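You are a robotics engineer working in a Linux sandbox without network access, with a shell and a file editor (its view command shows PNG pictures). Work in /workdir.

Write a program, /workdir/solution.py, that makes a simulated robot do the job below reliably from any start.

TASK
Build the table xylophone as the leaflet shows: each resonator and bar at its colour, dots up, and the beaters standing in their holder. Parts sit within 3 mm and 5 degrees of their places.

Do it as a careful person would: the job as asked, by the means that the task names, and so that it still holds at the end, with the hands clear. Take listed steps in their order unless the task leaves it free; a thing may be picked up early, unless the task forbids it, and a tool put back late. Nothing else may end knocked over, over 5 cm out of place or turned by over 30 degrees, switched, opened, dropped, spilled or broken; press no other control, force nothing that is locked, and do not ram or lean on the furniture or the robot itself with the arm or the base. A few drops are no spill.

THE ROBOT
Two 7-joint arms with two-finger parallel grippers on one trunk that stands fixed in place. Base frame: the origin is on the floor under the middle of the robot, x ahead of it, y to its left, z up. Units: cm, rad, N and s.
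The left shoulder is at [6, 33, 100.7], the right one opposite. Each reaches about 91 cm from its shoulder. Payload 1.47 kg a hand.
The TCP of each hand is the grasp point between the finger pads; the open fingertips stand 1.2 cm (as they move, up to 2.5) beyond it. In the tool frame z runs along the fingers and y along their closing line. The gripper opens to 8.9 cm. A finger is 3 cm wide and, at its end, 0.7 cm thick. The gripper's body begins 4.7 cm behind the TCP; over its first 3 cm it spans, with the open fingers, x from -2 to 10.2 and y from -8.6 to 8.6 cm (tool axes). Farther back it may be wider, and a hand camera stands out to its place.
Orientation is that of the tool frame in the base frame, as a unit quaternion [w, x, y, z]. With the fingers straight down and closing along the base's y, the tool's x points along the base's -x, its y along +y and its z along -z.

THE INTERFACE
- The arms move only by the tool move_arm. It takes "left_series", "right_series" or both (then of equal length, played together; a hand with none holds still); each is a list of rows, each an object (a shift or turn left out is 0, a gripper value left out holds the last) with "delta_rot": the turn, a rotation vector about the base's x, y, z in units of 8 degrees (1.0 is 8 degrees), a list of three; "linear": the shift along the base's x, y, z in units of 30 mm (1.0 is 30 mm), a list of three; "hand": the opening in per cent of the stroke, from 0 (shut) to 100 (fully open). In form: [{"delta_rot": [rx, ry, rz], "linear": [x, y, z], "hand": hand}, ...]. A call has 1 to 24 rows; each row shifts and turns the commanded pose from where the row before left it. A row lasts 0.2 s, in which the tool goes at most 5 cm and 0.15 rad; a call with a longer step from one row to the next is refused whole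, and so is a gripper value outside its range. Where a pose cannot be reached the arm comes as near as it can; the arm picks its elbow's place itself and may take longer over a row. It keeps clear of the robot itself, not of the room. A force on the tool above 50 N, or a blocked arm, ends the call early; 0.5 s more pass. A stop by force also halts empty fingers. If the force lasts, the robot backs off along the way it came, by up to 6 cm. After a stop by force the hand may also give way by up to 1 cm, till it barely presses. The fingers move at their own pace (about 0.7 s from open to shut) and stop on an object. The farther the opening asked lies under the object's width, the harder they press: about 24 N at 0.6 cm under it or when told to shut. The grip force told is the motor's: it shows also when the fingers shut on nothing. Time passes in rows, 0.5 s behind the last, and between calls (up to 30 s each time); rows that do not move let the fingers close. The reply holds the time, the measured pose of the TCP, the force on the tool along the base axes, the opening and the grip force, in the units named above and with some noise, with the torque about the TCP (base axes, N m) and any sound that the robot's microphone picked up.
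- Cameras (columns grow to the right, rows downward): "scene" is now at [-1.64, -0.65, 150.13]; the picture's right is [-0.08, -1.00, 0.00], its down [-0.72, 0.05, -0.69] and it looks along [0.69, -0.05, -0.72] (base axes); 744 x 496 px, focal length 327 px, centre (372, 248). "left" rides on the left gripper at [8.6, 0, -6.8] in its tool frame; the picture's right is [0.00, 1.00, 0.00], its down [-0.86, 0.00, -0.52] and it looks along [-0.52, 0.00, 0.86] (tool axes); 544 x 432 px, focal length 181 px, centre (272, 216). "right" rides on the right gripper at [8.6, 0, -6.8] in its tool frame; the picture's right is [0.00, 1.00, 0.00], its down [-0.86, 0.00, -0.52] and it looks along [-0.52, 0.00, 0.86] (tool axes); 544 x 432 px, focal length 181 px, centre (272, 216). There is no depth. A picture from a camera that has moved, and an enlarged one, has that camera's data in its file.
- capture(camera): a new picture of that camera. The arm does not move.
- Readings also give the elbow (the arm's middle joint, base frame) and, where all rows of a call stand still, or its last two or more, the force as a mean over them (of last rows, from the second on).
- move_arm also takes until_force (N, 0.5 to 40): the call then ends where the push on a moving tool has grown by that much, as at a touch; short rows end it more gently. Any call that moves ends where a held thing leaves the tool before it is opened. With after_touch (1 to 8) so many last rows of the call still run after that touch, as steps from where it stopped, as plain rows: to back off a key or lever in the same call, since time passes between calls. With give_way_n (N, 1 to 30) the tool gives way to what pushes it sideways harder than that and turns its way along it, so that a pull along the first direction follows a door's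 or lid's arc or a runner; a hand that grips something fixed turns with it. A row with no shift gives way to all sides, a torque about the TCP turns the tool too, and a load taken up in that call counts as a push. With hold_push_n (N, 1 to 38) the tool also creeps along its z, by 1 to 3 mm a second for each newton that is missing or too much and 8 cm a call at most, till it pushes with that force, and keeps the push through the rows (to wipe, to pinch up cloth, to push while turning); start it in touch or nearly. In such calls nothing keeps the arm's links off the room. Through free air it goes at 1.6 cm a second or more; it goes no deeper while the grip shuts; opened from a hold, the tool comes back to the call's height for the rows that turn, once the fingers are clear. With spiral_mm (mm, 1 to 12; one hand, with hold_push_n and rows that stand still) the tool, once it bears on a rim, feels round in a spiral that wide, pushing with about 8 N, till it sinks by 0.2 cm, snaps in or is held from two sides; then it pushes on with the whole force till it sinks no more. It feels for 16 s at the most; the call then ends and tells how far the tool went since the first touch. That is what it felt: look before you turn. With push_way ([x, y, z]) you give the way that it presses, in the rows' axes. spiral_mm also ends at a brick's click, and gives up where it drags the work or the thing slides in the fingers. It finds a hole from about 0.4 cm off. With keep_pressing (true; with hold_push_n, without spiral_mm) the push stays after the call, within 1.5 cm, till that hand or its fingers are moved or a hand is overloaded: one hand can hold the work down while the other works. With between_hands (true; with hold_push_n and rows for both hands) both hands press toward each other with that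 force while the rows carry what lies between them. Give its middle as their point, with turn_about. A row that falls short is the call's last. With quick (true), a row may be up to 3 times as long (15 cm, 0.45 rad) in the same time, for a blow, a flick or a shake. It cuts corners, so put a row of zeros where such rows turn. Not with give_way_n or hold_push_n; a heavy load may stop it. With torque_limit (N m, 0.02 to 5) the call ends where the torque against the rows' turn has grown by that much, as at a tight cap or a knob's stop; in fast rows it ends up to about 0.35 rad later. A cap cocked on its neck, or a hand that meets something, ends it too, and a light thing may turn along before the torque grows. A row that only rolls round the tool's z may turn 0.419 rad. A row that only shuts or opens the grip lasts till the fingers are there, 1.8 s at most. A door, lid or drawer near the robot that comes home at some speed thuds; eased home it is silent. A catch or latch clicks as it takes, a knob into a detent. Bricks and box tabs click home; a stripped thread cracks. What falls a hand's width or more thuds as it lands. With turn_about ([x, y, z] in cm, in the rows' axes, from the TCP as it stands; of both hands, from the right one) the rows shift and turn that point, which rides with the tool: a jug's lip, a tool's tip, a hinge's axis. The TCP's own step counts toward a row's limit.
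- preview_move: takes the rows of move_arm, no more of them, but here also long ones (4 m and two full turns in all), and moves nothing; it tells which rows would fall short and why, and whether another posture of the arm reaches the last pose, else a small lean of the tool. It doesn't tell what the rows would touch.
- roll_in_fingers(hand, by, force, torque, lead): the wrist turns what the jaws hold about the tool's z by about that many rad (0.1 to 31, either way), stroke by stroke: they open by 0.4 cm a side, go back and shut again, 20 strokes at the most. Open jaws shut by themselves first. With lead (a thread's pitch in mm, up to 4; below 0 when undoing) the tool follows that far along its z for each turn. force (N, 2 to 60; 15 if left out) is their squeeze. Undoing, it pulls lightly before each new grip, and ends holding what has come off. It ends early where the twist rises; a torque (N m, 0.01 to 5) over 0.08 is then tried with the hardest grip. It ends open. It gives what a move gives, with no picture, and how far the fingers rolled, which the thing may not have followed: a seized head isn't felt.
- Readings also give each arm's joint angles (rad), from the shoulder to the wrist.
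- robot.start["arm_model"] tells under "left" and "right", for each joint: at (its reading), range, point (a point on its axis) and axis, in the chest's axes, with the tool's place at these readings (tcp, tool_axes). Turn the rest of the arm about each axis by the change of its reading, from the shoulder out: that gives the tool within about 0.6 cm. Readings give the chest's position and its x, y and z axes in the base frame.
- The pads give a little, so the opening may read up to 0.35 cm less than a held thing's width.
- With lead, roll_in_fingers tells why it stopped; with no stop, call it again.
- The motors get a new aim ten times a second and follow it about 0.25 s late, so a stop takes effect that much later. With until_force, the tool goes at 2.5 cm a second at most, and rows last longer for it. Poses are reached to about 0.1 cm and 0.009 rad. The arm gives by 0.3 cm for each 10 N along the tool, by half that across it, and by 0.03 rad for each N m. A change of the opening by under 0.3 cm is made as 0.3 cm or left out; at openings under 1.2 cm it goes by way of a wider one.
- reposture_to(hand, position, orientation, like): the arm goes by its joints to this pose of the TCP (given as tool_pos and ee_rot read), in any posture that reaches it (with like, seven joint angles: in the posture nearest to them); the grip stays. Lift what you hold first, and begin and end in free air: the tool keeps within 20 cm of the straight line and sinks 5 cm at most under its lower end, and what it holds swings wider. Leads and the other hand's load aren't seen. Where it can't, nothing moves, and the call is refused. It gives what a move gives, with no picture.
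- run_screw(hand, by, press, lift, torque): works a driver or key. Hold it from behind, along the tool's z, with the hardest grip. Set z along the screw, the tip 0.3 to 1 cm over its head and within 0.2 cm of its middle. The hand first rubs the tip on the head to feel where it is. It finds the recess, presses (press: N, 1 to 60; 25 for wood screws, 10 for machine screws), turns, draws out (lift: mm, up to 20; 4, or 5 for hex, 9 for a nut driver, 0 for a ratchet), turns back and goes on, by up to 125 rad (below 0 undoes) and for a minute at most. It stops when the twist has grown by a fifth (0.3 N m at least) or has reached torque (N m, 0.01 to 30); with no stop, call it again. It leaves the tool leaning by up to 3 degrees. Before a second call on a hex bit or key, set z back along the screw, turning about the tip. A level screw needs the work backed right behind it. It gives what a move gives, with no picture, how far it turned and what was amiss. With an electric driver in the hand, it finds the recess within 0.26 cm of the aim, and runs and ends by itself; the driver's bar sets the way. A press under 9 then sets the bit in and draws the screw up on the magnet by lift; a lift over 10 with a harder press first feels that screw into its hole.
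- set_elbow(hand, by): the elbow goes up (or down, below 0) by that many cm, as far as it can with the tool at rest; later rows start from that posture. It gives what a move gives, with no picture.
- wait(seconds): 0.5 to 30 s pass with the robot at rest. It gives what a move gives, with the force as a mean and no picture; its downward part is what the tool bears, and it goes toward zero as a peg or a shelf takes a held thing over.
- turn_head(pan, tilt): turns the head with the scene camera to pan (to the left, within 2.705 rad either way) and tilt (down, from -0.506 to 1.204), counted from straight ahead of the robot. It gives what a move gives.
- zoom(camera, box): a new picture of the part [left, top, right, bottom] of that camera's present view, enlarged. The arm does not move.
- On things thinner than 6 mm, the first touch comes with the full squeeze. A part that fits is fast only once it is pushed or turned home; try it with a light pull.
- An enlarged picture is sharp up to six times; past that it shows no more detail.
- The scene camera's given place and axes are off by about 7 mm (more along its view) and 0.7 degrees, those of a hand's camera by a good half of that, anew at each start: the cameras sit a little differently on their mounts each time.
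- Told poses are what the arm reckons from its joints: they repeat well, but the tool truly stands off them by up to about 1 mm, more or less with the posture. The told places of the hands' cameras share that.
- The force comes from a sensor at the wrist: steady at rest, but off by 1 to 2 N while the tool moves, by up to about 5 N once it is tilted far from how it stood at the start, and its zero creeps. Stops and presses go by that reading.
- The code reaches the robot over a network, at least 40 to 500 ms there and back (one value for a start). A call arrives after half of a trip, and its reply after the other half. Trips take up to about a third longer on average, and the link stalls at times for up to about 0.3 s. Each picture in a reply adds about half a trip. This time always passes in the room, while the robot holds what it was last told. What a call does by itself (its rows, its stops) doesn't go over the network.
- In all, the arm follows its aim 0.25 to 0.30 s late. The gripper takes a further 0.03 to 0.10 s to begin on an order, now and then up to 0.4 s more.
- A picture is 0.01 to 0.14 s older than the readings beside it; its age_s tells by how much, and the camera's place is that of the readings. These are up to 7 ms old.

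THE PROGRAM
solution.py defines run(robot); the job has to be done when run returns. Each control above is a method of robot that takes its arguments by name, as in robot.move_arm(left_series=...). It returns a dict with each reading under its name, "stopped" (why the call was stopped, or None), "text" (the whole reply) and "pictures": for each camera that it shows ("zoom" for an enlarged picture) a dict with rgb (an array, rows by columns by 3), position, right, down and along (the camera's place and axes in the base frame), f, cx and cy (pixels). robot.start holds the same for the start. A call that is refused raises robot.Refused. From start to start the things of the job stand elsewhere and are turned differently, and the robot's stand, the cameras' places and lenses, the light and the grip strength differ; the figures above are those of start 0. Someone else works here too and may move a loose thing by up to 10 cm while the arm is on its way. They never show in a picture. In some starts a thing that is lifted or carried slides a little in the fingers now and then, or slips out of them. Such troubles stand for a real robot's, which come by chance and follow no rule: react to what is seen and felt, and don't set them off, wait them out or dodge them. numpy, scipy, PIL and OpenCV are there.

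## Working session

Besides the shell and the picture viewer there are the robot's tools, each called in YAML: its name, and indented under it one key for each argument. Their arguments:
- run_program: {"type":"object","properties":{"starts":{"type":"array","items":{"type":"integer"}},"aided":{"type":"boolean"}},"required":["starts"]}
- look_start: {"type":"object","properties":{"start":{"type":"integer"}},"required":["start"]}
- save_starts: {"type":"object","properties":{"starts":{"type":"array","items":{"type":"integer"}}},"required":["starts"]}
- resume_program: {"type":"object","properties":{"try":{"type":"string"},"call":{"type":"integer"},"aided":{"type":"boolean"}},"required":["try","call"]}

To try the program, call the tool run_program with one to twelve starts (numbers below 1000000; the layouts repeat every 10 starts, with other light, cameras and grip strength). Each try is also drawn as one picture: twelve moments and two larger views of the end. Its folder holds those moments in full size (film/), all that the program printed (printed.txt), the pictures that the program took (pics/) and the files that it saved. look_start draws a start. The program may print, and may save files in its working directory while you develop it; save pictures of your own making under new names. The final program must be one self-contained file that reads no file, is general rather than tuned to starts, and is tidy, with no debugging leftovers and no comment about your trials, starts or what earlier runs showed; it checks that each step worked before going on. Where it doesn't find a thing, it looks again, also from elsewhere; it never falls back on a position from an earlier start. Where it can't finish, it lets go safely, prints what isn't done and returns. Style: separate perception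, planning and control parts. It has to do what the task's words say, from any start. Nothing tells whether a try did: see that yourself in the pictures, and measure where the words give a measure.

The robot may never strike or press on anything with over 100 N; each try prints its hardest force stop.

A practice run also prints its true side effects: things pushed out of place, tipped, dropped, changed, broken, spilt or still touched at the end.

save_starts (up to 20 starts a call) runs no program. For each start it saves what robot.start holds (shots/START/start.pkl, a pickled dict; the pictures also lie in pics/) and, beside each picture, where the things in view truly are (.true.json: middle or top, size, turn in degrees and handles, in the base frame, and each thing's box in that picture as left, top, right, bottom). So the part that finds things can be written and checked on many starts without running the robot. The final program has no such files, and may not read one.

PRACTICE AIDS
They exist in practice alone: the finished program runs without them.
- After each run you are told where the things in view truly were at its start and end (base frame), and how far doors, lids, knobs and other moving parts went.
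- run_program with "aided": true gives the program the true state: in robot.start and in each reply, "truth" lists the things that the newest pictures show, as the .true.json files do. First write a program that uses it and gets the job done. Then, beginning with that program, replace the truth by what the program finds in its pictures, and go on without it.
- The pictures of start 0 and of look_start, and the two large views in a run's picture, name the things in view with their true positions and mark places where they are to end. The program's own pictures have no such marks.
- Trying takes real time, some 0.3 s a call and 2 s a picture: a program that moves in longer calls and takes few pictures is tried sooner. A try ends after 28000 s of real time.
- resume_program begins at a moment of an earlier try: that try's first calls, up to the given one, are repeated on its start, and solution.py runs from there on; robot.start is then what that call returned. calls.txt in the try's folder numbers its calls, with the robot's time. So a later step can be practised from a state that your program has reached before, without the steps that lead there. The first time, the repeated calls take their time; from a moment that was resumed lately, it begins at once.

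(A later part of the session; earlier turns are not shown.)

```bash
cd /workdir/dev; cat src/p3_perception.py | head -420
```

```text
# ======================================================================================
# Perception
# ======================================================================================

PAINT_TABLE = np.array(list(PAINTS.values()), np.float32)
DARK = PAINT_NAMES.index("dark")
# Edges of these paints often stand before the same paint, so they aren't missed.
FAINT = [PAINT_NAMES.index(paint) for paint in ("grey", "wood", "rosewood")]


def likeness(colours, paint):
    """From 0 to 1: how well balanced colours (rows, columns, 3) match a paint, or one per row."""
    hue, saturation, value = cv2.split(cv2.cvtColor(colours, cv2.COLOR_RGB2HSV))
    middle, spread, dullest, richest, darkest, brightest = PAINT_TABLE[np.atleast_1d(paint)].T[:, :, None]
    off_hue = np.abs((hue - middle + 180) % 360 - 180)
    return (np.clip(2.4 - 1.4 * off_hue / spread, 0, 1)
            * np.clip(1 + np.minimum(saturation - dullest, richest - saturation) / 0.12, 0, 1)
            * np.clip(1 + np.minimum(value - darkest, brightest - value) / 0.2, 0, 1))


class View:
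    """One picture with its camera's pose, corrected by the error of the camera's mount."""

    def __init__(self, picture, mount, blockers=()):
        axes = np.c_[picture["right"], picture["down"], picture["along"]]
        self.told = shift(*picture["position"])
        self.told[:3, :3] = Rotation.from_matrix(axes).as_matrix()
        self.pose = self.told @ mount
        self.focal, self.centre = picture["f"], np.array([picture["cx"], picture["cy"]]) - 0.5
        self.image = cv2.GaussianBlur(picture["rgb"].astype(np.float32), (0, 0), 0.7)
        self.size = np.array(self.image.shape[1::-1])
        self.blockers, self.maps = list(blockers), {}
        self.covered = self._mask(self.blockers)

    @property
    def eye(self):
        return self.pose[:3, 3]

    def project(self, points):
        """Pixels and depths of points."""
        local = (points - self.eye) @ self.pose[:3, :3]
        depth = np.maximum(local[..., 2], 1e-3)
        return self.focal * local[..., :2] / depth[..., None] + self.centre, depth

    def on_plane(self, pixels, height):
        rays = np.c_[(pixels - self.centre) / self.focal, np.ones(len(pixels))] @ self.pose[:3, :3].T
        rays = rays[rays[:, 2] < -0.05]
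        return self.eye + rays * ((height - self.eye[2]) / rays[:, 2:])

    def _mask(self, solids):
        mask = np.zeros(self.image.shape[:2], np.uint8)
        for solid in solids:
            pixels, depth = self.project(skin(solid, 3.0))
            if (depth > 0.5).sum() > 2:
                cv2.fillConvexPoly(mask, cv2.convexHull(np.rint(pixels[depth > 0.5]).astype(np.int32)), 1)
        return mask > 0

    def cells(self, points):
        """Index of the pixel of each point, and whether that pixel shows the room."""
        pixels = np.rint(np.clip(self.project(points)[0], -1, 1e4)).astype(int)
        inside = ((pixels >= 0) & (pixels < self.size)).all(axis=-1)
        index = np.where(inside, pixels[..., 1] * self.size[0] + pixels[..., 0], 0)
        return index, inside & ~self.covered.ravel()[index]

    def table_colour(self, table_height):
        """The colour of the bare table, or None where too little of it is in view."""
        index, shown = self.cells(lattice(np.arange(52, 90), np.arange(-56, 57), table_height))
        colours = self.image.reshape(-1, 3)[index[shown]]
        colours = colours[colours.min(axis=1) > np.maximum(0.68 * colours.max(axis=1), 35)]
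        return np.median(colours, axis=0) if len(colours) > 150 else None

    def balance(self, table_colour):
        self.image /= table_colour.astype(np.float32)

    def paint_map(self, paint):
        if paint not in self.maps:
            self.maps[paint] = likeness(self.image, PAINT_NAMES.index(paint))
        return self.maps[paint]


def agreement(view, thing, poses):
    """For each pose: from 0 to 1, how well the view shows the thing's patches there."""
    axes, origins = poses[:, :3, :3].transpose(0, 2, 1), poses[:, None, :3, 3]
    logs, weights = 0.0, 0.0
    for patch in thing.patches:
        points = patch.points @ axes + origins
        index, shown = view.cells(points)
        facing = np.ones_like(shown)
        if patch.normals is not None:
            normals = np.broadcast_to(patch.normals, patch.points.shape) @ axes
            facing = (normals * unit(view.eye - points)).sum(axis=2) > 0.25
        match = view.paint_map(patch.paint).ravel()[index]
        match = np.where(shown, match if patch.present else 1 - match, 0.55)
        weight = np.minimum(facing.sum(axis=1) / 2, 1)
        logs += weight * np.log(0.03 + (match * facing).sum(axis=1) / np.maximum(facing.sum(axis=1), 1))
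        weights += weight
    return np.exp(logs / np.maximum(weights, 1e-6)) * (weights > 0)


def guesses(view, thing, rest, height, region, count=3):
    """The best few distinct poses in which the thing rests at a height with its key on its paint."""
    key, paint = thing.key
    pixels = np.argwhere((view.paint_map(paint) > 0.6) & ~view.covered)[:, ::-1]
    spots = view.on_plane(pixels, height + moved(rest, key)[2])
    cells, hits = np.unique(np.rint(spots[region(spots)] / 0.4), axis=0, return_counts=True)
    spots = 0.4 * cells[np.argsort(-hits)[:600]]
    radius = max(norm(moved(rest, patch.points - key)[:, :2], axis=1).max() for patch in thing.patches)
    turns = np.array([turn(Z, yaw) for yaw in np.linspace(0, 360, int(12 * radius), endpoint=False)])
    turned = turns @ shift(*-moved(rest, key)) @ rest
    turned[:, 2, 3] = height + rest[2, 3]
    scored = []
    for first in range(0, len(spots), 100):
        poses = np.repeat(turned[None], len(spots[first:first + 100]), axis=0)
        poses[:, :, :2, 3] += spots[first:first + 100, None, :2]
        scores = agreement(view, thing, poses.reshape(-1, 4, 4)).reshape(len(poses), -1)
        scored += [(row.max(), options[row.argmax()]) for row, options in zip(scores, poses)]
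    found = []
    for score, pose in sorted(scored, key=lambda guess: -guess[0]):
        if score > 0.5 and len(found) < count and all(gap_between(pose, other)[0] > 1.2 for _, other in found):
            found.append((score, pose))
    return found


Marks = namedtuple("Marks", "view points pixels normals sought")


def find_marks(view, outline, pose, blockers, reach):
    """Looks up to reach cm to each side of an outline for the edges of its paints."""
    world = moved_edges(pose, outline)
    pixels, depth = view.project(world["point"])
    along, inward = (100 * (view.project(world["point"] + 0.01 * world[field])[0] - pixels) for field in ("along", "inward"))
    normals = unit(along[:, ::-1] * (1, -1))
    breadth = (normals * inward).sum(axis=1)
    normals *= -np.sign(breadth[:, None])
    keep = (depth > 2) & (np.abs(breadth) > 1.6) & ((pixels > 4) & (pixels < view.size - 5)).all(axis=1)
    if blockers:
        keep[keep] = ~Solids(blockers).hide(view.eye, world["point"][keep])
    outline, pixels, depth, normals = outline[keep], pixels[keep], depth[keep], normals[keep]
    if not keep.any():
        return Marks(view, outline["point"], pixels, normals, 0)
    span = np.clip(reach * view.focal / depth, 1.5, 45)[:, None]
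    offsets = np.arange(-2 * int(span.max()) - 8, 2 * int(span.max()) + 9) / 2
    across = (pixels[:, None] + offsets[:, None] * normals[:, None]).astype(np.float32)
    colours = cv2.remap(view.image, across, None, cv2.INTER_LINEAR, borderMode=cv2.BORDER_REPLICATE)
    match, light = likeness(colours, outline["paint"]), colours.max(axis=2) + 0.03
    drop = match[:, :-8] - match[:, 8:]
    drop = np.where(outline["paint"][:, None] == DARK, 1.4 * (0.9 - light[:, :-8] / light[:, 8:]), drop)
    slope = norm(colours[:, 5:-3] - colours[:, 3:-5], axis=2)
    offsets = offsets[4:-4]
    peak = (slope >= np.roll(slope, 1, axis=1)) & (slope >= np.roll(slope, -1, axis=1)) & (np.abs(offsets) <= span)
    merit = peak * np.sqrt(slope) * (drop > 0.3) * drop * (1 - 0.4 * (offsets / span) ** 2)
    rows, best = np.arange(len(merit)), merit[:, 1:-1].argmax(axis=1) + 1
    before, top, after = (slope[rows, best + i] for i in (-1, 0, 1))
    offset = offsets[best] + 0.25 * (before - after) / np.minimum(before - 2 * top + after, -1e-6)
    good = merit[rows, best] > 0.05
    return Marks(view, outline["point"][good], (pixels + offset[:, None] * normals)[good], normals[good],
                 int((good | ~np.isin(outline["paint"], FAINT)).sum()))


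def misfit(marks, pose):
    """How far each mark lies off the outline (cm), its noise, and its change with a nudge."""
    view, points = marks.view, moved(pose, marks.points)
    pixels, depth = view.project(points)
    errors = ((marks.pixels - pixels) * marks.normals).sum(axis=1) * depth / view.focal
    slant = ((pixels - view.centre) * marks.normals).sum(axis=1) / view.focal
    gradient = np.c_[marks.normals, -slant] @ view.pose[:3, :3].T
    change = np.c_[gradient, np.radians(np.cross(points - pose[:3, 3], gradient))]
    return errors, np.hypot(0.025, 0.4 * depth / view.focal), change


Fit = namedtuple("Fit", "pose support count marks")


def fit_outline(views, outline_for, pose, doubt, solids_for, reach, axes=np.eye(3)):
    """Fits a pose to the edges in the views.

    doubt is the spread of the given pose: shifts along and turns about the given axes.
    support tells which share of the outline that should be in sight was found in its place.
    """
    prior = np.kron(np.eye(2), axes.T) / np.asarray(doubt, float)[:, None]
    guess = pose
    for scope in np.geomspace(reach, 0.1, 3 + int(reach > 0.4) + int(reach > 0.9)):
        marks = [find_marks(view, outline_for(moved(inv(pose), view.eye)), pose,
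                            solids_for(pose, view), scope) for view in views]
        for _ in range(4):
            errors, noise, change = map(np.concatenate, zip(*[misfit(m, pose) for m in marks]))
            weights = 1 / (2 * noise * np.hypot(1, errors / np.hypot(noise, scope / 4)))
            system = np.r_[change * weights[:, None], prior]
            wanted = np.r_[errors * weights, prior @ step_between(pose, guess)]
            pose = nudged(pose, np.linalg.lstsq(system, wanted, rcond=None)[0])
    count = int((np.abs(errors) < 2 * noise).sum())
    return Fit(pose, count / max(sum(m.sought for m in marks), 1), count, marks)


def calibrate(sightings, frame_pose, frame_doubt):
    """One camera's mount error and the frame's pose, from marks on the frame and the fingers.

    Each sighting is marks with the pose of what they lie on, or with None for the frame.
    """
    doubt = np.r_[[0.5] * 6, frame_doubt]

    def errors(values):
        found = [values / doubt]
        for marks, pose in sightings:
            marks.view.pose = marks.view.told @ nudged(np.eye(4), values[:6])
            error, noise, _ = misfit(marks, nudged(frame_pose, values[6:]) if pose is None else pose)
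            found.append(np.arctan(error / noise / 3))
        return np.concatenate(found)

    values = least_squares(errors, np.zeros(12), x_scale=doubt).x
    return nudged(np.eye(4), values[:6]), nudged(frame_pose, values[6:])



RESTING = (1.0, 1.0, 0.06, 0.15, 0.15, 5.0)


def track(world, thing, views, pose, doubt, reach, axes=np.eye(3)):
    """Fits a thing, with all that sits on it, while the other known things may hide it."""
    members = {thing: np.eye(4), **{part: part.local for part in world.parts if part.holder is thing}}
    others = world.solids(members, -0.04)
    own = [solid for member, local in members.items() for solid in posed(local, member.solids, -0.04)]

    def outline_for(eye):
        return np.concatenate([moved_edges(local, member.outline(moved(inv(local), eye))) for member, local in members.items()])

    return fit_outline(views, outline_for, pose, doubt, lambda at, view: others + posed(at, own) + view.blockers, reach, axes)


def quality(view, thing, fit):
    return agreement(view, thing, fit.pose[None])[0] * fit.support * (fit.count > 15)


def around(pose, radius):
    return lambda spots: norm(spots[:, :2] - pose[:2, 3], axis=1) < radius


def within_reach(spots):
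    return (spots[:, 0] > 45) & (spots[:, 0] < 105) & (np.abs(spots[:, 1]) < 66)


def search(world, thing, views, heights, region, doubt=RESTING):
    """The pose in which the views show the thing resting at one of the heights; or None."""
    twins = [solid for part in world.parts if part is not thing and part.local is not None and part.kind == thing.kind
             for solid in posed(part.pose, part.solids)]

    def free(spots):
        return region(spots) & (Solids(twins).distance(spots, 2) > 1 if twins and len(spots) else True)

    best, found = 0.45, None
    for view, rest in product(views, thing.rests):
        options = [guess for height in heights for guess in guesses(view, thing, rest, height, free)]
        for _, pose in sorted(options, key=lambda guess: -guess[0])[:3]:
            fit = track(world, thing, [view], pose, doubt, 0.7)
            if quality(view, thing, fit) > best:
                best, found = quality(view, thing, fit), fit.pose
    return found


def find_frame(world, views, heights, region):
    return search(world, world.frame, views, heights, region, (2.0, 2.0, 2.0, 0.6, 0.6, 3.0))


def follow_frame(world, view):
    """The frame's pose as this view shows it, also if it has been moved; or None."""
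    frame, doubt = world.frame, (0.5, 0.5, 0.15, 0.25, 0.25, 1.5)
    rest = levelled(frame.pose)
    rest[2, 3] = world.table_height + frame.HEIGHT
    best = track(world, frame, [view], rest, doubt, 0.5)
    if best.support < 0.5:
        options = [pose for _, pose in guesses(view, frame, frame.rests[0], world.table_height, around(rest, 18))]
        for bar in [bar for bar in world.bars if bar in world.seated][-3:]:
            height = rest[2, 3] + Rail.FELT
            for _, pose in guesses(view, bar, bar.rests[0], height, around(bar.pose, 14), 1):
                options += [pose @ turn(Z, yaw) @ inv(bar.local) for yaw in (0, 180)]
        fits = [track(world, frame, [view], pose, (1, 1, 0.15, 0.25, 0.25, 4), 0.9) for pose in options]
        best = max([best] + fits, key=lambda fit: fit.support * (fit.count > 60))
    return best.pose if best.support > 0.4 and best.count > 60 else None


def follow_loose(world, part, view):
    """The pose of a loose part as this view shows it, also if it has been moved; or None."""
    fit = track(world, part, [view], part.pose, RESTING, 0.6)
    if quality(view, part, fit) > 0.45:
        return fit.pose
    return search(world, part, [view], [world.table_height], around(part.pose, 14))


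def in_plain_view(world, part, view):
    """Whether the view would show most of the part, and from near enough."""
    points = moved(part.pose, part.outline(moved(inv(part.pose), view.eye))["point"])
    shown = view.cells(points)[1] & ~Solids(world.solids([part])).hide(view.eye, points)
    return shown.mean() > 0.6 and norm(points.mean(axis=0) - view.eye) < 32


def follow_held(world, part, view, gripped):
    """The pose of a part in the fingers, in which it may have slid from the gripped pose; or None."""
    axes, doubt = gripped[:3, :3], np.array(part.held_doubt)
    fit = track(world, part, [view], gripped, doubt, 0.4, axes)
    if fit.support < 0.6:
        starts = [gripped @ shift(x, 0, z) @ turn(Y, tilt * doubt[4]) for x, z, tilt in product((-0.6, 0, 0.6), (0, -0.6), (-4, 0, 4))]
        fits = [track(world, part, [view], pose, doubt * (2, 1, 2, 1, 3, 1), 0.6, axes) for pose in starts]
        best = max(fits, key=lambda other: other.count * other.support)
        fit = best if best.support > fit.support + 0.15 else fit
    return fit.pose if fit.support > 0.4 and fit.count > 15 else None


def seated_pose(world, part, view):
    """The part's pose if the view shows it in its seat, else None."""
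    seat = world.seat(part)
    fit = track(world, part, [view], seat, part.seated_doubt, 0.4)
    distance, angle = gap_between(part.like(fit.pose, seat), seat)
    return fit.pose if fit.support > 0.5 and fit.count > 15 and distance < part.seated_gap and angle < 3.5 else None
```

```bash
cd /workdir/dev; cat src/p4_planning.py
```

```text
# ======================================================================================
# Planning
# ======================================================================================

HANDS = ("left", "right")
READY_X, READY_HEIGHT, USUAL_TABLE_HEIGHT = 60.0, 32.0, 75.0


def pointing(azimuth, pitch):
    """The tool pitched forward from straight down, its camera on top and its fingers level."""
    return turn(Z, azimuth) @ turn(Y, -pitch) @ turn(X, 180)


def above(tool, height):
    """The tool drawn up by a height, along the faces of its finger pads."""
    way = Z - tool[2, 1] * tool[:3, 1]
    return shift(*way * height / way[2]) @ tool


class Chain:
    """The kinematics of one arm. Like the robot, it follows a path with the least joint motion."""

    LONGEST_STRETCH, TOOL_LENGTH, WRIST_OFFSET = 63.6, 24.7, 7.6

    def __init__(self, model, chest):
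        self.axes, self.points = unit(np.array(model["axis"], float)), np.array(model["point"]) + chest
        self.zero, self.limits = np.array(model["at"]), np.array(model["range"])
        self.tool = shift(*np.add(model["tcp"], chest))
        self.tool[:3, :3] = Rotation.from_matrix(np.transpose(model["tool_axes"])).as_matrix()
        self.shoulder = self.points[0]

    def forward(self, joints):
        """The tool's pose, and each joint's axis and a point on it."""
        rotation, offset, axes, points = np.eye(3), np.zeros(3), [], []
        for axis, point, angle in zip(self.axes, self.points, joints - self.zero):
            axes.append(rotation @ axis)
            points.append(rotation @ point + offset)
            rotation = rotation @ cv2.Rodrigues(axis * angle)[0]
            offset = points[-1] - rotation @ point
        pose = shift(*offset)
        pose[:3, :3] = rotation
        return pose @ self.tool, np.array(axes), np.array(points)

    def solve(self, joints, target, rounds):
        """Joints near the given ones that reach the target, with the points of the arm; or None."""
        for _ in range(rounds):
            pose, axes, points = self.forward(joints)
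            error = np.r_[target[:3, 3] - pose[:3, 3], 25 * cv2.Rodrigues(target[:3, :3] @ pose[:3, :3].T)[0].ravel()]
            if norm(error) < 0.05:
                return joints, points
            jacobian = np.c_[np.cross(axes, pose[:3, 3] - points), 25 * axes].T
            step = jacobian.T @ np.linalg.solve(jacobian @ jacobian.T + 0.3 * np.eye(6), error)
            joints = joints + step * min(1, 0.5 / np.abs(step).max())
        return None

    def strain(self, poses):
        """How uncomfortable each pose of the tool is; infinite where it is of no use."""
        reach, fingers = poses[..., :3, 3] - self.shoulder, poses[..., :3, 2]
        along = (reach * fingers).sum(axis=-1)
        across = norm(reach - along[..., None] * fingers, axis=-1)
        stretch = np.hypot(along - self.TOOL_LENGTH, across - self.WRIST_OFFSET)
        slant = norm(fingers[..., :2], axis=-1) - (fingers[..., :2] * unit(reach[..., :2])).sum(axis=-1)
        roll = np.abs(poses[..., 2, 1])
        usable = (stretch < self.LONGEST_STRETCH) & (slant < 1.0) & (fingers[..., 2] < -0.3) & (roll < 0.45)
        return np.where(usable, np.maximum(stretch - 59, 0) ** 2 / 25 + 1.5 * slant + roll, np.inf)

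    def postures(self, pose):
        """Some postures with the elbow up that reach the pose."""
        found = []
        wrists = ((0, 0.5), (0, -0.5), (1.2, 0.6), (-1.2, 0.6))
        for (swing, elbow), (roll, bend) in product(((0.3, 0), (0.7, -0.7), (-0.1, 0.7)), wrists):
            seed = np.array([swing, 0.6, elbow, 1.6, roll, bend, -roll])
            relative = inv(self.forward(seed)[0]) @ pose
            seed[6] += np.arctan2(relative[1, 0] - relative[0, 1], relative[0, 0] + relative[1, 1]) * self._roll_sign()
            solved = self.solve(seed, pose, 30)
            if solved:
                joints = np.where(self.limits[:, 1] > np.pi, solved[0], (solved[0] + np.pi) % (2 * np.pi) - np.pi)
                if all(np.abs(joints - other).max() > 0.25 for other in found):
                    found.append(joints)
        return found

    def _roll_sign(self):
        return np.sign(self.axes[6] @ self.tool[:3, 2])

    def follow(self, joints, poses, obstacles):
        """How awkward it is to follow the poses from these joints, and the joints at each; or None."""
        track, arms = [], []
        for pose in poses:
            solved = self.solve(joints, pose, 8)
            if not solved or np.abs(solved[0] - joints).max() > 0.6:
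                return None
            joints, points = solved
            if np.minimum(joints - self.limits[:, 0], self.limits[:, 1] - joints).min() < 0.12:
                return None
            track.append(joints)
            arms.append(points)
        track, arms = np.array(track), np.array(arms)
        elbows, wrists = arms[:, 3], arms[:, 4]
        forearms = np.concatenate([wrists + share * (elbows - wrists) for share in (0, 0.2, 0.5, 1)])
        room = obstacles.distance(forearms, 12).min() - 6.5
        inward = (np.sign(self.shoulder[1]) * (self.shoulder[1] - elbows[:, 1])).max()
        if room < 0 or inward > 22 or track[:, 5].min() < -1.3:
            return None
        margin = np.minimum(track - self.limits[:, 0], self.limits[:, 1] - track).min()
        steps = np.abs(np.diff(track, axis=0, prepend=track[:1]))
        cost = (np.exp(-margin / 0.25) + 0.5 * np.exp(-room / 1.5) + 2 * steps.max() + 0.03 * steps.sum()
                + 0.03 * max(inward - 5, 0) + 0.03 * max(self.shoulder[2] - elbows[:, 2].min(), 0))
        return cost, track

    def posture_for(self, waypoints, obstacles):
        """The best posture at the first waypoint for following them all, with its cost; or None."""
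        backwards = poses_along(waypoints, 3.0, 6.0)[::-1]
        options = [self.follow(joints, backwards, obstacles) for joints in self.postures(backwards[0])]
        return min(((cost, track[-1]) for cost, track in filter(None, options)), key=lambda option: option[0], default=None)


# The tool's pose in the part's frame, the part's width there, and the openings worth trying.
Grasp = namedtuple("Grasp", "pose width openings cost")


def grasp_at(corner, pitch, width, plays, cost, rest=np.eye(4)):
    """The grasp that puts the lowest corner of the fingers at a point of the resting part."""
    pose = inv(shift(*-rest[:3, 3]) @ rest) @ pointing(0, pitch)
    pose[:3, 3] = corner - pose[:3, :3] @ (-1.5, 0, finger_tip(width))
    return Grasp(pose, width, [round(width + play, 1) for play in plays], cost)


def grasps_for(part):
    if isinstance(part, Resonator):
        width, plays = 2 * part.RADIUS, (1.5, 0.9, 0.45)
        return ([grasp_at(((pitch - 45) / 100, 0, -1.2), pitch, width, plays, abs(pitch - 50) / 50)
                 for pitch in (50, 58, 42, 34, 26, 66)]
                + [grasp_at((-1.0, 0, -0.95), pitch, width, plays, 0.5, part.rests[1]) for pitch in (55, 45)])
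    if isinstance(part, Rail):
        return [grasp_at((0.4, pins * part.PIN_SPACING, part.FELT + 0.3), pitch, part.PIN_SPACING + 2 * part.PIN, (1.6, 0.8),
                         abs(pitch - 58) / 20 + 2 * abs(pins)) for pitch in (58, 52, 63) for pins in (0, -1, 1)]
    if isinstance(part, Bar):
        return [grasp_at((-back, 0, -0.9), pitch, 2 * part.HALF_WIDTH, (1.3, 0.8, 0.36), abs(pitch - 56) / 25 + back ** 2 / 25)
                for pitch in (56, 62, 66, 48, 38, 25) for back in (0.0, 1.5, 3.0, 4.5, 6.0, 7.5) if back < part.half_length - 1.5]
    rest = part.rests[0]
    return [grasp_at((floor - moved(rest, -down * Z)[2], 0, -down), pitch, 2 * part.STICK, (2.4, 1.6, 0.9),
                     abs(pitch - 42) / 40 + abs(down - 8) / 15 + 2 * (floor - 0.2), rest)
            for pitch in (42, 52, 30) for down in (8.0, 5.5, 3.2) for floor in (0.2, 0.4, 0.58, 0.76)]


@lru_cache(maxsize=None)
def hand_skin(width):
    fingers, rest = gripper(width)
    return (np.concatenate([skin(solid, 0.6) for solid in fingers]),
            np.concatenate([skin(solid, 1.7) for solid in rest]))


def hand_room(obstacles, pose, width):
    """The hand's distance from the obstacles beyond the least that is allowed."""
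    fingers, rest = hand_skin(round(width, 1))
    room = obstacles.distance(moved(pose, fingers), 2.5).min() + 0.03
    return room if room < 0 else min(room, obstacles.distance(moved(pose, rest), 3.0).min() - 0.35)


def route(obstacles, start, end, width, lifts, load=None):
    """The lowest free way up, across and down, as waypoints; lifts are the least at both ends."""
    for height in np.arange(min(start[2, 3] + lifts[0], end[2, 3] + lifts[1]), 122, 1.5):
        first, last = (above(pose, max(lift, height - pose[2, 3])) for pose, lift in zip((start, end), lifts))
        for back in (0, 5):
            across = [first, shift(-back) @ first, last] if back else [first, last]
            if all(hand_room(obstacles, pose, width) > 1.0
                   and (load is None or obstacles.distance(moved(pose, load), 2).min() > 1.4)
                   for pose in poses_along(across, 2.0, 6.0)[1:]):
                upright = poses_along([start, first], 2.0, 6.0)[1:] + poses_along([end, last], 2.0, 6.0)[1:]
                free = all(hand_room(obstacles, pose, width) > 0 for pose in upright)
                return [start] + across + [end] if free else None
    return None


def release_for(obstacles, pose, grasp, drop):
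    """The least height above a pose, with the opening, at which the hand can let go; or None."""
    for height in np.arange(0.1, drop + 0.01, 0.3):
        for opening in grasp.openings:
            room = hand_room(obstacles, above(pose, height), opening)
            if room > (0 if opening == grasp.openings[-1] else 0.25):
                return height, opening, room
    return None


def ready_above(pose, table_height):
    """A pose high above and short of everything, in which the arm may change its posture."""
    return shift(min(READY_X - pose[0, 3], 0), 0, table_height + READY_HEIGHT - pose[2, 3]) @ pose


def way_out(world, pose, width):
    """Waypoints that take an empty hand from a pose to a ready pose."""
    obstacles, ready = world.obstacles(), ready_above(pose, world.table_height)
    routes = (route(obstacles, pose @ shift(z=-back), ready, width, (3.0, 0)) for back in (0, 4, 8))
    return next(filter(None, routes), [above(pose, 12), ready])


def viewpoints(frame_pose, side):
    """Two quite different poses from which a hand (side 1: the left) sees the whole frame."""
    x, y, z = frame_pose[:3, 3]
    return [shift(x - 9, y + 14 * side, z + 15) @ pointing(-35 * side, 40),
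            shift(x - 8, y + 3 * side, z + 13) @ pointing(-20 * side, 45) @ turn(Z, -45 * side)]


# approach: from the ready pose down to the grasp; carry: from the grasp to the release.
Plan = namedtuple("Plan", "cost hand part grasp opening joints approach carry spot")
Option = namedtuple("Option", "cost pose opening")


class Planner:
    """Plans the moves of one part while all the others stay where they are."""

    def __init__(self, world, chains, part):
        self.world, self.chains, self.part = world, chains, part
        self.obstacles, self.grasps = world.obstacles([part]), grasps_for(part)
        self.points = np.concatenate([skin(solid, 1.0) for solid in part.solids])
        twists = np.array([turn(Z, twist) for twist in part.twists])
        self.tools = twists @ np.array([grasp.pose for grasp in self.grasps])[:, None]
        self.known = {}

    def _pick(self, tool, grasp):
        for opening in grasp.openings:
            room = hand_room(self.obstacles, tool, opening)
            if room > 0.12:
                return Option(0.7 * np.exp(-room / 0.3) + 0.3 * np.exp(grasp.width - opening), tool, opening)
        return None

    def _place(self, tool, grasp, drop):
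        release = release_for(self.obstacles, tool, grasp, drop)
        if not release:
            return None
        height, opening, room = release
        return Option(0.25 * height + 0.3 * np.exp(-room / 0.3), above(tool, height), opening)

    def _options(self, hand, index, pose, drop=None):
        """The few most comfortable ways to take the part at a pose or, given a drop, to leave it."""
        key = hand, index, pose.tobytes(), drop
            tools, grasp = pose @ self.tools[index], self.grasps[index]
            strains, self.known[key] = self.chains[hand].strain(tools), []
            for strain, tool in sorted(zip(strains, tools), key=lambda pair: pair[0]):
                if strain == np.inf or len(self.known[key]) == 5:
                    break
                option = self._pick(tool, grasp) if drop is None else self._place(tool, grasp, drop)
                if option:
                    self.known[key].append(option._replace(cost=option.cost + strain))

    def _bounds(self, start, goal):
        """For each hand and grasp, a lower bound on the cost of a transfer from reach alone."""
        costs = np.array([grasp.cost for grasp in self.grasps])
        return np.array([costs + sum(self.chains[hand].strain(pose @ self.tools).min(axis=1) for pose in (start, goal))
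                         for hand in HANDS])

    def _pairings(self, start, goal, drop, limit):
        """The ways to take the part at the start and let it go at the goal, cheapest first."""
        bounds, found = self._bounds(start, goal), []
        for bound, (side, index) in sorted(zip(bounds.ravel(), np.ndindex(bounds.shape))) + [(limit, (0, 0))]:
            found.sort(key=lambda pairing: pairing[0])
            while found and found[0][0] < min(bound + 0.6, limit):
                yield found.pop(0)
            if bound >= limit:
                return
            hand, grasp = HANDS[side], self.grasps[index]
            for pick in self._options(hand, index, start):
                found += [(grasp.cost + pick.cost + place.cost + gap_between(pick.pose, place.pose)[1] / 300, hand, grasp, pick, place)
                          for place in self._options(hand, index, goal, drop)]

    def transfer(self, start, spot=None, limit=10.0):
        """A plan that takes the part from the start to its seat, or to a spot on the table; or None."""
        part, tried = self.part, []
        goal, entry, drop = (self.world.seat(part), part.entry, part.drop) if spot is None else (spot, 0.0, 0.15)
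        for cost, hand, grasp, pick, place in self._pairings(start, goal, drop, limit):
            if any(hand == other and gap_between(pick.pose, a)[1] + gap_between(place.pose, b)[1] < 15
                   and gap_between(pick.pose, a)[0] < 1 for other, a, b in tried):
                continue
            tried.append((hand, pick.pose, place.pose))
            carry = route(self.obstacles, pick.pose, place.pose, grasp.width, (2.0, entry + 1.5), moved(inv(grasp.pose), self.points))
            ready = ready_above(pick.pose, self.world.table_height)
            approach = carry and route(self.obstacles, ready, pick.pose, pick.opening, (0, 9.0))
            posture = approach and self.chains[hand].posture_for(approach + carry[1:], self.obstacles)
            if posture:
                return Plan(cost, hand, part, grasp, pick.opening, posture[1], approach, carry, spot)
            if len(tried) > 14:
                break
        return None

    def spots(self, area):
        """Resting poses within the area (a polygon), each with its distance from the other things."""
        part, height = self.part, self.world.table_height
        rest = raised(part.rests[0], height)
        shape = moved(rest, np.concatenate([skin(solid, 2.5) for solid in part.solids]))
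        middle = (shape.min(axis=0) + shape.max(axis=0)) / 2 * (1, 1, 0)
        others, found = Solids(self.world.solids([part])), []
        for place, yaw in product(lattice(np.arange(50, 80, 2.5), np.arange(-42, 43, 6), 0), part.yaws):
            move = shift(*place) @ turn(Z, yaw) @ shift(*-middle)
            points = moved(move, shape)
            ends = points[np.r_[points[:, :2].argmin(axis=0), points[:, :2].argmax(axis=0)], :2]
            if all(cv2.pointPolygonTest(area, tuple(end), True) > -0.5 for end in ends):
                found.append((move @ rest, others.distance(points, 5.0).min()))
        return [(spot, room) for spot, room in found if room > 2.0]

    def by_way_of_table(self, area, limit):
        """A plan that lays the part on a spot from which it can be taken to its seat; or None."""
        start, seat = self.part.pose, self.world.seat(self.part)
        ranked = [(self._bounds(start, spot).min() + self._bounds(spot, seat).min() + 3 / room, spot)
                  for spot, room in self.spots(area)]
        for bound, spot in sorted(ranked, key=lambda option: option[0])[:20]:
            plan = bound < np.inf and self.transfer(spot, limit=limit) and self.transfer(start, spot, limit)
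            if plan:
                return plan
        return None


def plan_next(world, chains, parts, area):
    """A plan for one of the parts: an easy way before an awkward one, straight before roundabout."""
    planners = [Planner(world, chains, part) for part in parts]
    for limit in (2.6, 10.0):
        for planner in planners:
            if plan := planner.transfer(planner.part.pose, limit=limit):
                return plan
        for planner in planners:
            if plan := planner.by_way_of_table(area, limit + 0.6):
                return plan
    return None
```

```bash
cd /workdir/dev; cat src/p5_control.py src/p6_job.py
```

```text
# ======================================================================================
# Control
# ======================================================================================

STROKE, ROW_CM, ROW_DEGREES, MOST_ROWS = 8.9, 3.0, 8.0, 24
BRISK, CAREFUL, CREEPING = (3.5, 7.0), (1.5, 4.0), (0.2, 1.0)
PARK_JOINTS = (-0.13, -0.87, -0.6, 2.62, 0.05, 0.65, -0.73)


class Setback(Exception):
    """A step didn't work out, and has to be planned and tried anew."""


class Link:
    """Calls the robot and keeps its newest readings."""

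    def __init__(self, robot):
        self.robot, self.readings = robot, dict(robot.start)

    def call(self, control, **arguments):
        try:
            reply = getattr(self.robot, control)(**arguments)
        except self.robot.Refused as refusal:
            raise Setback(f"{control} was refused: {refusal}") from None
        self.readings.update(reply)
        return reply


class Arm:
    """Moves one hand. Rows count from the commanded pose, which is kept as aim."""

    def __init__(self, link, hand):
        self.link, self.hand, self.side = link, hand, 1 if hand == "left" else -1
        self.aim, self.parked = self.pose, False

    def _reading(self, name):
        return self.link.readings[f"{self.hand}_{name}"]

    @property
    def pose(self):
        pose = shift(*self._reading("tool_pos"))
        pose[:3, :3] = Rotation.from_quat(np.roll(self._reading("ee_rot"), -1)).as_matrix()
        return pose

    @property
    def width(self):
        return self._reading("width")

    @property
    def joints(self):
        return np.array(self._reading("joint angles"))

    def _play(self, rows, **options):
        self.parked = False
        return self.link.call("move_arm", **{f"{self.hand}_series": rows}, **options)["stopped"]

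    def follow(self, waypoints, pace=BRISK, opening=None, **options):
        """Goes through the waypoints, resting at each; tells whether it got to the last."""
        poses = [self.aim]
        for waypoint in waypoints:
            if gap_between(poses[-1], waypoint) > (1e-3, 1e-3):
                poses += poses_along([poses[-1], waypoint], *pace)[1:] + [waypoint]
        steps = [step_between(start, end) for start, end in zip(poses, poses[1:])] or [np.zeros(6)]
        rows = [{"linear": list(step[:3] / ROW_CM), "delta_rot": list(step[3:] / ROW_DEGREES)} for step in steps]
        if opening is not None:
            rows[0]["hand"] = min(100 * opening / STROKE, 100)
        for first in range(0, len(rows), MOST_ROWS):
            stopped = self._play(rows[first:first + MOST_ROWS], **options)
            self.aim = poses[min(first + MOST_ROWS, len(poses) - 1)]
            distance, angle = gap_between(self.pose, self.aim)
            if stopped or distance > 0.6 or angle > 2.5:
                self.aim = self.pose
                return False
        return True

    def go(self, waypoints, pace=BRISK, opening=None):
        if not self.follow(waypoints, pace, opening):
            raise Setback(f"the {self.hand} arm didn't get through: {self.link.readings['stopped'] or 'out of reach'}")

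    def align(self, target, points, tolerance):
        """Goes to the target so that the given points (tool frame) end within a tolerance sideways."""
        self.go([target], CAREFUL)
        for _ in range(5):
            errors = (moved(target, points) - moved(self.pose, points))[:, :2]
            if norm(errors, axis=1).max() < tolerance:
                return
            step = np.r_[errors.mean(axis=0), 0, 0, 0, 0]
            if norm(errors - step[:2], axis=1).max() > tolerance / 2:
                step[5] = step_between(self.pose, target)[5]
            self.go([nudged(self.aim, step)], CAREFUL)

    def lower(self, depth, force=5.0, pace=CREEPING):
        """Goes down by a depth or till it touches; gives the part of the depth that is left."""
        goal = above(self.pose, -depth)[2, 3]
        self.follow([above(self.aim, -depth)], pace, until_force=force)
        return self.pose[2, 3] - goal

    def grip(self, opening):
        self._play([{"hand": float(np.clip(100 * opening / STROKE, 0, 100))}])

    def reposture(self, pose, joints):
        orientation = np.roll(Rotation.from_matrix(pose[:3, :3]).as_quat(), 1)
        self.link.call("reposture_to", hand=self.hand, position=pose[:3, 3].tolist(),
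                       orientation=orientation.tolist(), like=list(map(float, joints)))
        self.aim, self.parked = self.pose, False
        if gap_between(self.pose, pose)[0] > 2:
            raise Setback(f"the {self.hand} arm didn't reach its new posture")

    def park(self):
        """From a ready pose to one beside the table, out of the scene camera's sight."""
        self.reposture(shift(38, 56 * self.side, 108) @ pointing(0, 45), PARK_JOINTS)
        self.parked = True


class Cameras:
    """Takes pictures and makes views of them, with what is known of each camera's faults."""

    def __init__(self, link, arms, world):
        self.link, self.arms, self.world = link, arms, world
        self.mounts, self.tints = dict.fromkeys(("scene", *HANDS), np.eye(4)), {}

    def _view(self, camera, picture):
        blockers = []
        if camera in self.arms:
            fingers, rest = gripper(round(self.arms[camera].width, 1))
            blockers = posed(self.arms[camera].pose, fingers + rest[:-1], 0.05)
        view = View(picture, self.mounts[camera], blockers)
        tint = view.table_colour(self.world.table_height or USUAL_TABLE_HEIGHT)
        if tint is not None:
            self.tints[camera] = tint
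        view.balance(self.tints.get(camera, np.median(view.image, axis=(0, 1))))
        return view

    def look(self, camera):
        return self._view(camera, self.link.call("capture", camera=camera)["pictures"][camera])

    def scene(self, points, magnify=3.0, pan=0.0, tilt=0.8):
        """Enlarged views of the scene camera, one about each point."""
        self.link.call("turn_head", pan=pan, tilt=tilt)
        whole, views = self.look("scene"), []
        size = whole.size / magnify
        for pixel in whole.project(np.array(points, float))[0]:
            corner = np.clip(pixel - size / 2, 0, whole.size - size)
            reply = self.link.call("zoom", camera="scene", box=np.r_[corner, corner + size].tolist())
            views.append(self._view("scene", reply["pictures"]["zoom"]))
        return views


# ======================================================================================
# The job
# ======================================================================================

TABLE_POINTS = [(68, y, USUAL_TABLE_HEIGHT + 2) for y in (0, 38, -38)]
HEAD_POSES = ((0.0, 0.8), (0.35, 0.65), (-0.35, 0.9))


class Stuck(Exception):
    """The job can't be finished."""


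class Builder:
    def __init__(self, robot):
        self.link, self.world = Link(robot), World()
        self.arms = {hand: Arm(self.link, hand) for hand in HANDS}
        self.cameras = Cameras(self.link, self.arms, self.world)
        chest = np.array(robot.start["chest position"])
        self.chains = {hand: Chain(robot.start["arm_model"][hand], chest) for hand in HANDS}
        self.area = self.gripped = None

    # ---- Getting about

    def withdraw(self, arm):
        pose = arm.pose
        if not arm.parked and self.world.table_height and gap_between(pose, ready_above(pose, self.world.table_height))[0] > 3:
            if not arm.follow(way_out(self.world, pose, arm.width)):
                arm.go([ready_above(arm.pose, self.world.table_height)], CAREFUL)

    def park(self, *hands):
        for arm in map(self.arms.get, hands):
            if not arm.parked:
                self.withdraw(arm)
                arm.park()

    def set_out(self, hand, pose, joints):
        """Clears the other hand away and takes this one to a ready pose, in the given posture."""
        self.park(*[other for other in HANDS if other != hand])
        self.withdraw(self.arms[hand])
        self.arms[hand].reposture(pose, joints)
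        return self.arms[hand]

    def visit(self, hand, poses):
        """Views of the open hand's camera from each of the poses."""
        waypoints = [ready_above(poses[0], self.world.table_height)] + poses
        posture = self.chains[hand].posture_for(waypoints, self.world.obstacles())
        if not posture:
            raise Setback(f"the {hand} arm can't get to its viewpoints")
        arm = self.set_out(hand, waypoints[0], posture[1])
        for pose in poses:
            arm.go([pose], opening=STROKE)
            yield self.cameras.look(hand)

    # ---- Finding things

    def calibrate_hand(self, hand):
        """Finds how the hand's camera sits on its mount, and gives the frame's pose as it sees it."""
        world, frame, arm, sightings = self.world, self.world.frame, self.arms[hand], []
        for view in self.visit(hand, viewpoints(frame.pose, arm.side)):
            pose = find_frame(world, [view], world.table_height + np.array([0, -1.5, 1.5]), around(frame.pose, 16))
            if pose is None:
                raise Setback(f"the {hand} camera doesn't see the frame")
            outline = finger_outline(arm.width)
            fingers = fit_outline([view], lambda eye: outline, arm.pose, [0.5] * 6, lambda at, view: [], 1.0)
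            sightings += [(track(world, frame, [view], pose, [1.0] * 6, 0.3).marks[0], None), (fingers.marks[0], arm.pose)]
        self.cameras.mounts[hand], pose = calibrate(sightings, levelled(pose), (2, 2, 2, 0.03, 0.03, 2))
        return pose

    def get_bearings(self):
        """Finds the frame and with it the table's height, and calibrates all cameras on it."""
        world, frame = self.world, self.world.frame
        self.park(*HANDS)
        for pan, tilt in HEAD_POSES:
            view, = self.cameras.scene(TABLE_POINTS[:1], 3.0, pan, tilt)
            pose = find_frame(world, [view], USUAL_TABLE_HEIGHT + np.arange(-9, 10, 2), within_reach)
            if pose is not None:
                break
        else:
            raise Stuck("the frame isn't to be seen")
        frame.put(levelled(pose))
        world.table_height = pose[2, 3] - frame.HEIGHT
        for hand in HANDS:
            pose = self.calibrate_hand(hand)
            frame.put(levelled(pose))
            world.table_height = pose[2, 3] - frame.HEIGHT
        self.park(*HANDS)
        view, = self.cameras.scene([pose[:3, 3]])
        seen = find_frame(world, [view], world.table_height + np.array([0, -2, 2]), around(pose, 16))
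        if seen is None:
            raise Setback("the scene camera doesn't see the frame")
        marks = track(world, frame, [view], seen, [1.0] * 6, 0.4).marks[0]
        self.cameras.mounts["scene"], _ = calibrate([(marks, None)], frame.pose, [1e-3] * 6)

    def put_down_as(self, part, pose):
        """Notes where a loose part lies. A bar's x is to point away, so that its letter reads right."""
        part.put(pose @ turn(Z, 180) if isinstance(part, Bar) and pose[0, 0] < 0 else pose)

    def survey(self):
        """Looks all over the table for the parts whose place isn't known."""
        world = self.world
        self.park(*HANDS)
        for pan, tilt in HEAD_POSES:
            if world.lost():
                views = self.cameras.scene(TABLE_POINTS, 3.0, pan, tilt)
                for part in world.lost():
                    pose = search(world, part, views, [world.table_height], within_reach)
                    if pose is not None:
                        self.put_down_as(part, pose)

    def watch(self, arm, part, neighbours):
        """Looks anew at a part that the hand is heading for; tells whether things are much as they were."""
        world, view, calm = self.world, self.cameras.look(arm.hand), True
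        others = [other for other in world.loose() if other is not part and in_plain_view(world, other, view)]
        for thing in [part] + others * neighbours:
            before, pose = thing.pose, follow_loose(world, thing, view)
            if pose is not None:
                self.put_down_as(thing, pose)
                distance, angle = gap_between(thing.like(thing.pose, before), before)
                calm &= distance < 1.0 and angle < 6
            elif thing is part:
                part.forget()
                return False
        return calm

    def sight_frame(self, view):
        pose = follow_frame(self.world, view)
        if pose is None:
            raise Setback("the frame isn't where it was")
        self.world.frame.put(pose)

    # ---- Moving a part

    def take(self, plan):
        part, grasp = plan.part, plan.grasp
        planned, in_hand = plan.carry[0] @ inv(grasp.pose), inv(grasp.pose)
        arm = self.set_out(plan.hand, plan.approach[0], plan.joints)
        arm.go(plan.approach[1:-1] + [above(plan.carry[0], 9.0)], opening=plan.opening)
        for height in (9.0, 2.5):
            if not self.watch(arm, part, height > 5):
                raise Setback("things aren't where they were")
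            target = part.like(part.pose, planned) @ inv(in_hand)
            arm.align(above(target, 2.5), np.zeros((1, 3)), 0.3 if height > 5 else min((plan.opening - grasp.width) / 5, 0.15))
        if isinstance(part, Beater):
            arm.lower(arm.pose[2, 3] - target[2, 3] - 0.4)
            arm.lower(0.9, 3.0, (0.1, 1.0))
            arm.go([above(arm.aim, 0.15)], CAREFUL)
        else:
            arm.lower(arm.pose[2, 3] - target[2, 3], pace=(0.4, 1.0))
        if arm.pose[2, 3] > target[2, 3] + 0.45:
            raise Setback(f"the fingers met something beside the {part.name}")
        arm.grip(grasp.width - 1.0)
        if not -0.45 < arm.width - grasp.width < 0.3:
            arm.grip(plan.opening)
            raise Setback(f"the fingers didn't get the {part.name}")
        held = inv(arm.pose) @ part.like(part.pose, planned)
        centred = np.r_[0, (in_hand - held)[1, 3], 0, 0, 0, 0]
        self.gripped = nudged(held, centred)
        part.put(arm.pose @ self.gripped, arm)
        return arm

    def holds(self, arm, plan):
        return arm.width > plan.grasp.width - 0.5

    def sight_held(self, arm, plan, view):
        pose = follow_held(self.world, plan.part, view, arm.pose @ self.gripped) if self.holds(arm, plan) else None
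        if pose is None:
            raise Setback(f"the {plan.part.name} isn't in the fingers as it was")
        plan.part.put(pose, arm)
        distance, angle = gap_between(plan.part.local, self.gripped)
        if distance > 0.2 or angle > 2:
            self.gripped = plan.part.local

    def tool_for(self, part, goal):
        """The tool's pose that brings the held part to the goal."""
        return part.like(goal, part.pose) @ inv(part.local)

    def insert(self, arm, plan):
        """Lowers the held part into its seat, as far as the hand has room to let go; gives the opening."""
        world, part = self.world, plan.part
        for _ in range(5):
            for _ in range(4):
                view = self.cameras.look(arm.hand)
                self.sight_held(arm, plan, view)
                self.sight_frame(view)
                seated = self.tool_for(part, world.seat(part))
                hover, points = raised(seated, part.entry + 0.45), moved(part.local, part.mating_points())
                far = gap_between(arm.pose, hover)[0] > 0.7
                arm.align(hover, points, 0.2 if far else 0.07)
                if not far:
                    break
            release = release_for(world.obstacles([part]), seated, plan.grasp, part.drop)
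            height, opening, _ = release or (part.drop, plan.grasp.openings[-1], 0)
            left = arm.lower(arm.pose[2, 3] - seated[2, 3] - height)
            self.sight_held(arm, plan, self.cameras.look(arm.hand))
            seat = part.like(world.seat(part), part.pose)
            errors = moved(part.pose, part.mating_points()) - moved(seat, part.mating_points())
            if max(left + height, errors[:, 2].max()) < max(height + 0.3, part.entry - 0.8):
                return opening
            arm.go([raised(arm.aim, hover[2, 3] - arm.pose[2, 3] + 0.3)], CAREFUL)
        raise Setback(f"the {part.name} doesn't go in")

    def fit(self, arm, plan):
        world, part = self.world, plan.part
        opening = self.insert(arm, plan)
        side = world.side_for(part)
        arm.grip(opening)
        part.put(part.like(world.seat(part), part.pose))
        arm.go([raised(arm.aim, 5.0)], CAREFUL)
        view = self.cameras.look(arm.hand)
        self.sight_frame(view)
        pose = seated_pose(world, part, view)
        if pose is None:
            raise Setback(f"the {part.name} isn't in its seat")
        part.put(pose, world.frame)
        world.seated[part] = side

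    def lay(self, arm, plan):
        part = plan.part
        self.sight_held(arm, plan, self.cameras.look(arm.hand))
        target = self.tool_for(part, plan.spot)
        arm.go([above(target, 0.8)], CAREFUL)
        arm.lower(1.1, 3.0, (0.12, 1.0))
        part.put(part.like(plan.spot, part.pose))
        arm.grip(plan.opening)
        arm.go([above(arm.aim, 4.0)], CAREFUL)

    def carry_out(self, plan):
        arm = self.take(plan)
        arm.go([above(arm.aim, 2.0)], CAREFUL)
        entry = plan.part.entry if plan.spot is None else 0
        arm.go(plan.carry[1:-1] + [above(plan.carry[-1], entry + 1.2)])
        if plan.spot is None:
            self.fit(arm, plan)
        else:
            self.lay(arm, plan)

    # ---- The steps of the leaflet

    def complete(self, step):
        world, setbacks = self.world, 0
        while todo := [part for part in step if part not in world.seated]:
            if any(part.local is None for part in todo):
                self.survey()
            known = [part for part in todo if part.local is not None]
            plan = plan_next(world, self.chains, known, self.area)
            if plan is None:
                raise Stuck(f"no way was found for the {todo[0].name}")
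            try:
                self.carry_out(plan)
            except Setback as setback:
                print(f"{plan.part.name}: {setback}")
                setbacks += 1
                if setbacks > 3 or plan.part.holder in self.arms.values():
                    raise Stuck(str(setback))

    def steps(self):
        world = self.world
        return [world.resonators[:4], world.resonators[4:], sorted(world.rails, key=lambda rail: rail.pose[0, 3]),
                world.bars[:4], world.bars[4:], sorted(world.beaters, key=lambda beater: beater.pose[1, 3])]

    def get_ready(self):
        self.get_bearings()
        self.survey()
        corners = [moved(part.pose, skin(part.solids[0], 9))[:, :2] for part in self.world.loose()]
        self.area = cv2.convexHull(np.concatenate(corners).astype(np.float32))

    def build(self):
        self.get_ready()
        for step in self.steps():
            self.complete(step)
        self.park(*HANDS)


def run(robot):
    builder = Builder(robot)
    try:
        builder.build()
    except (Stuck, Setback) as reason:
        print("Stopped:", reason)
    missing = [part.name for part in builder.world.parts if part not in builder.world.seated]
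    print("Not in place: " + ", ".join(missing) if missing else "The xylophone is built.")
```

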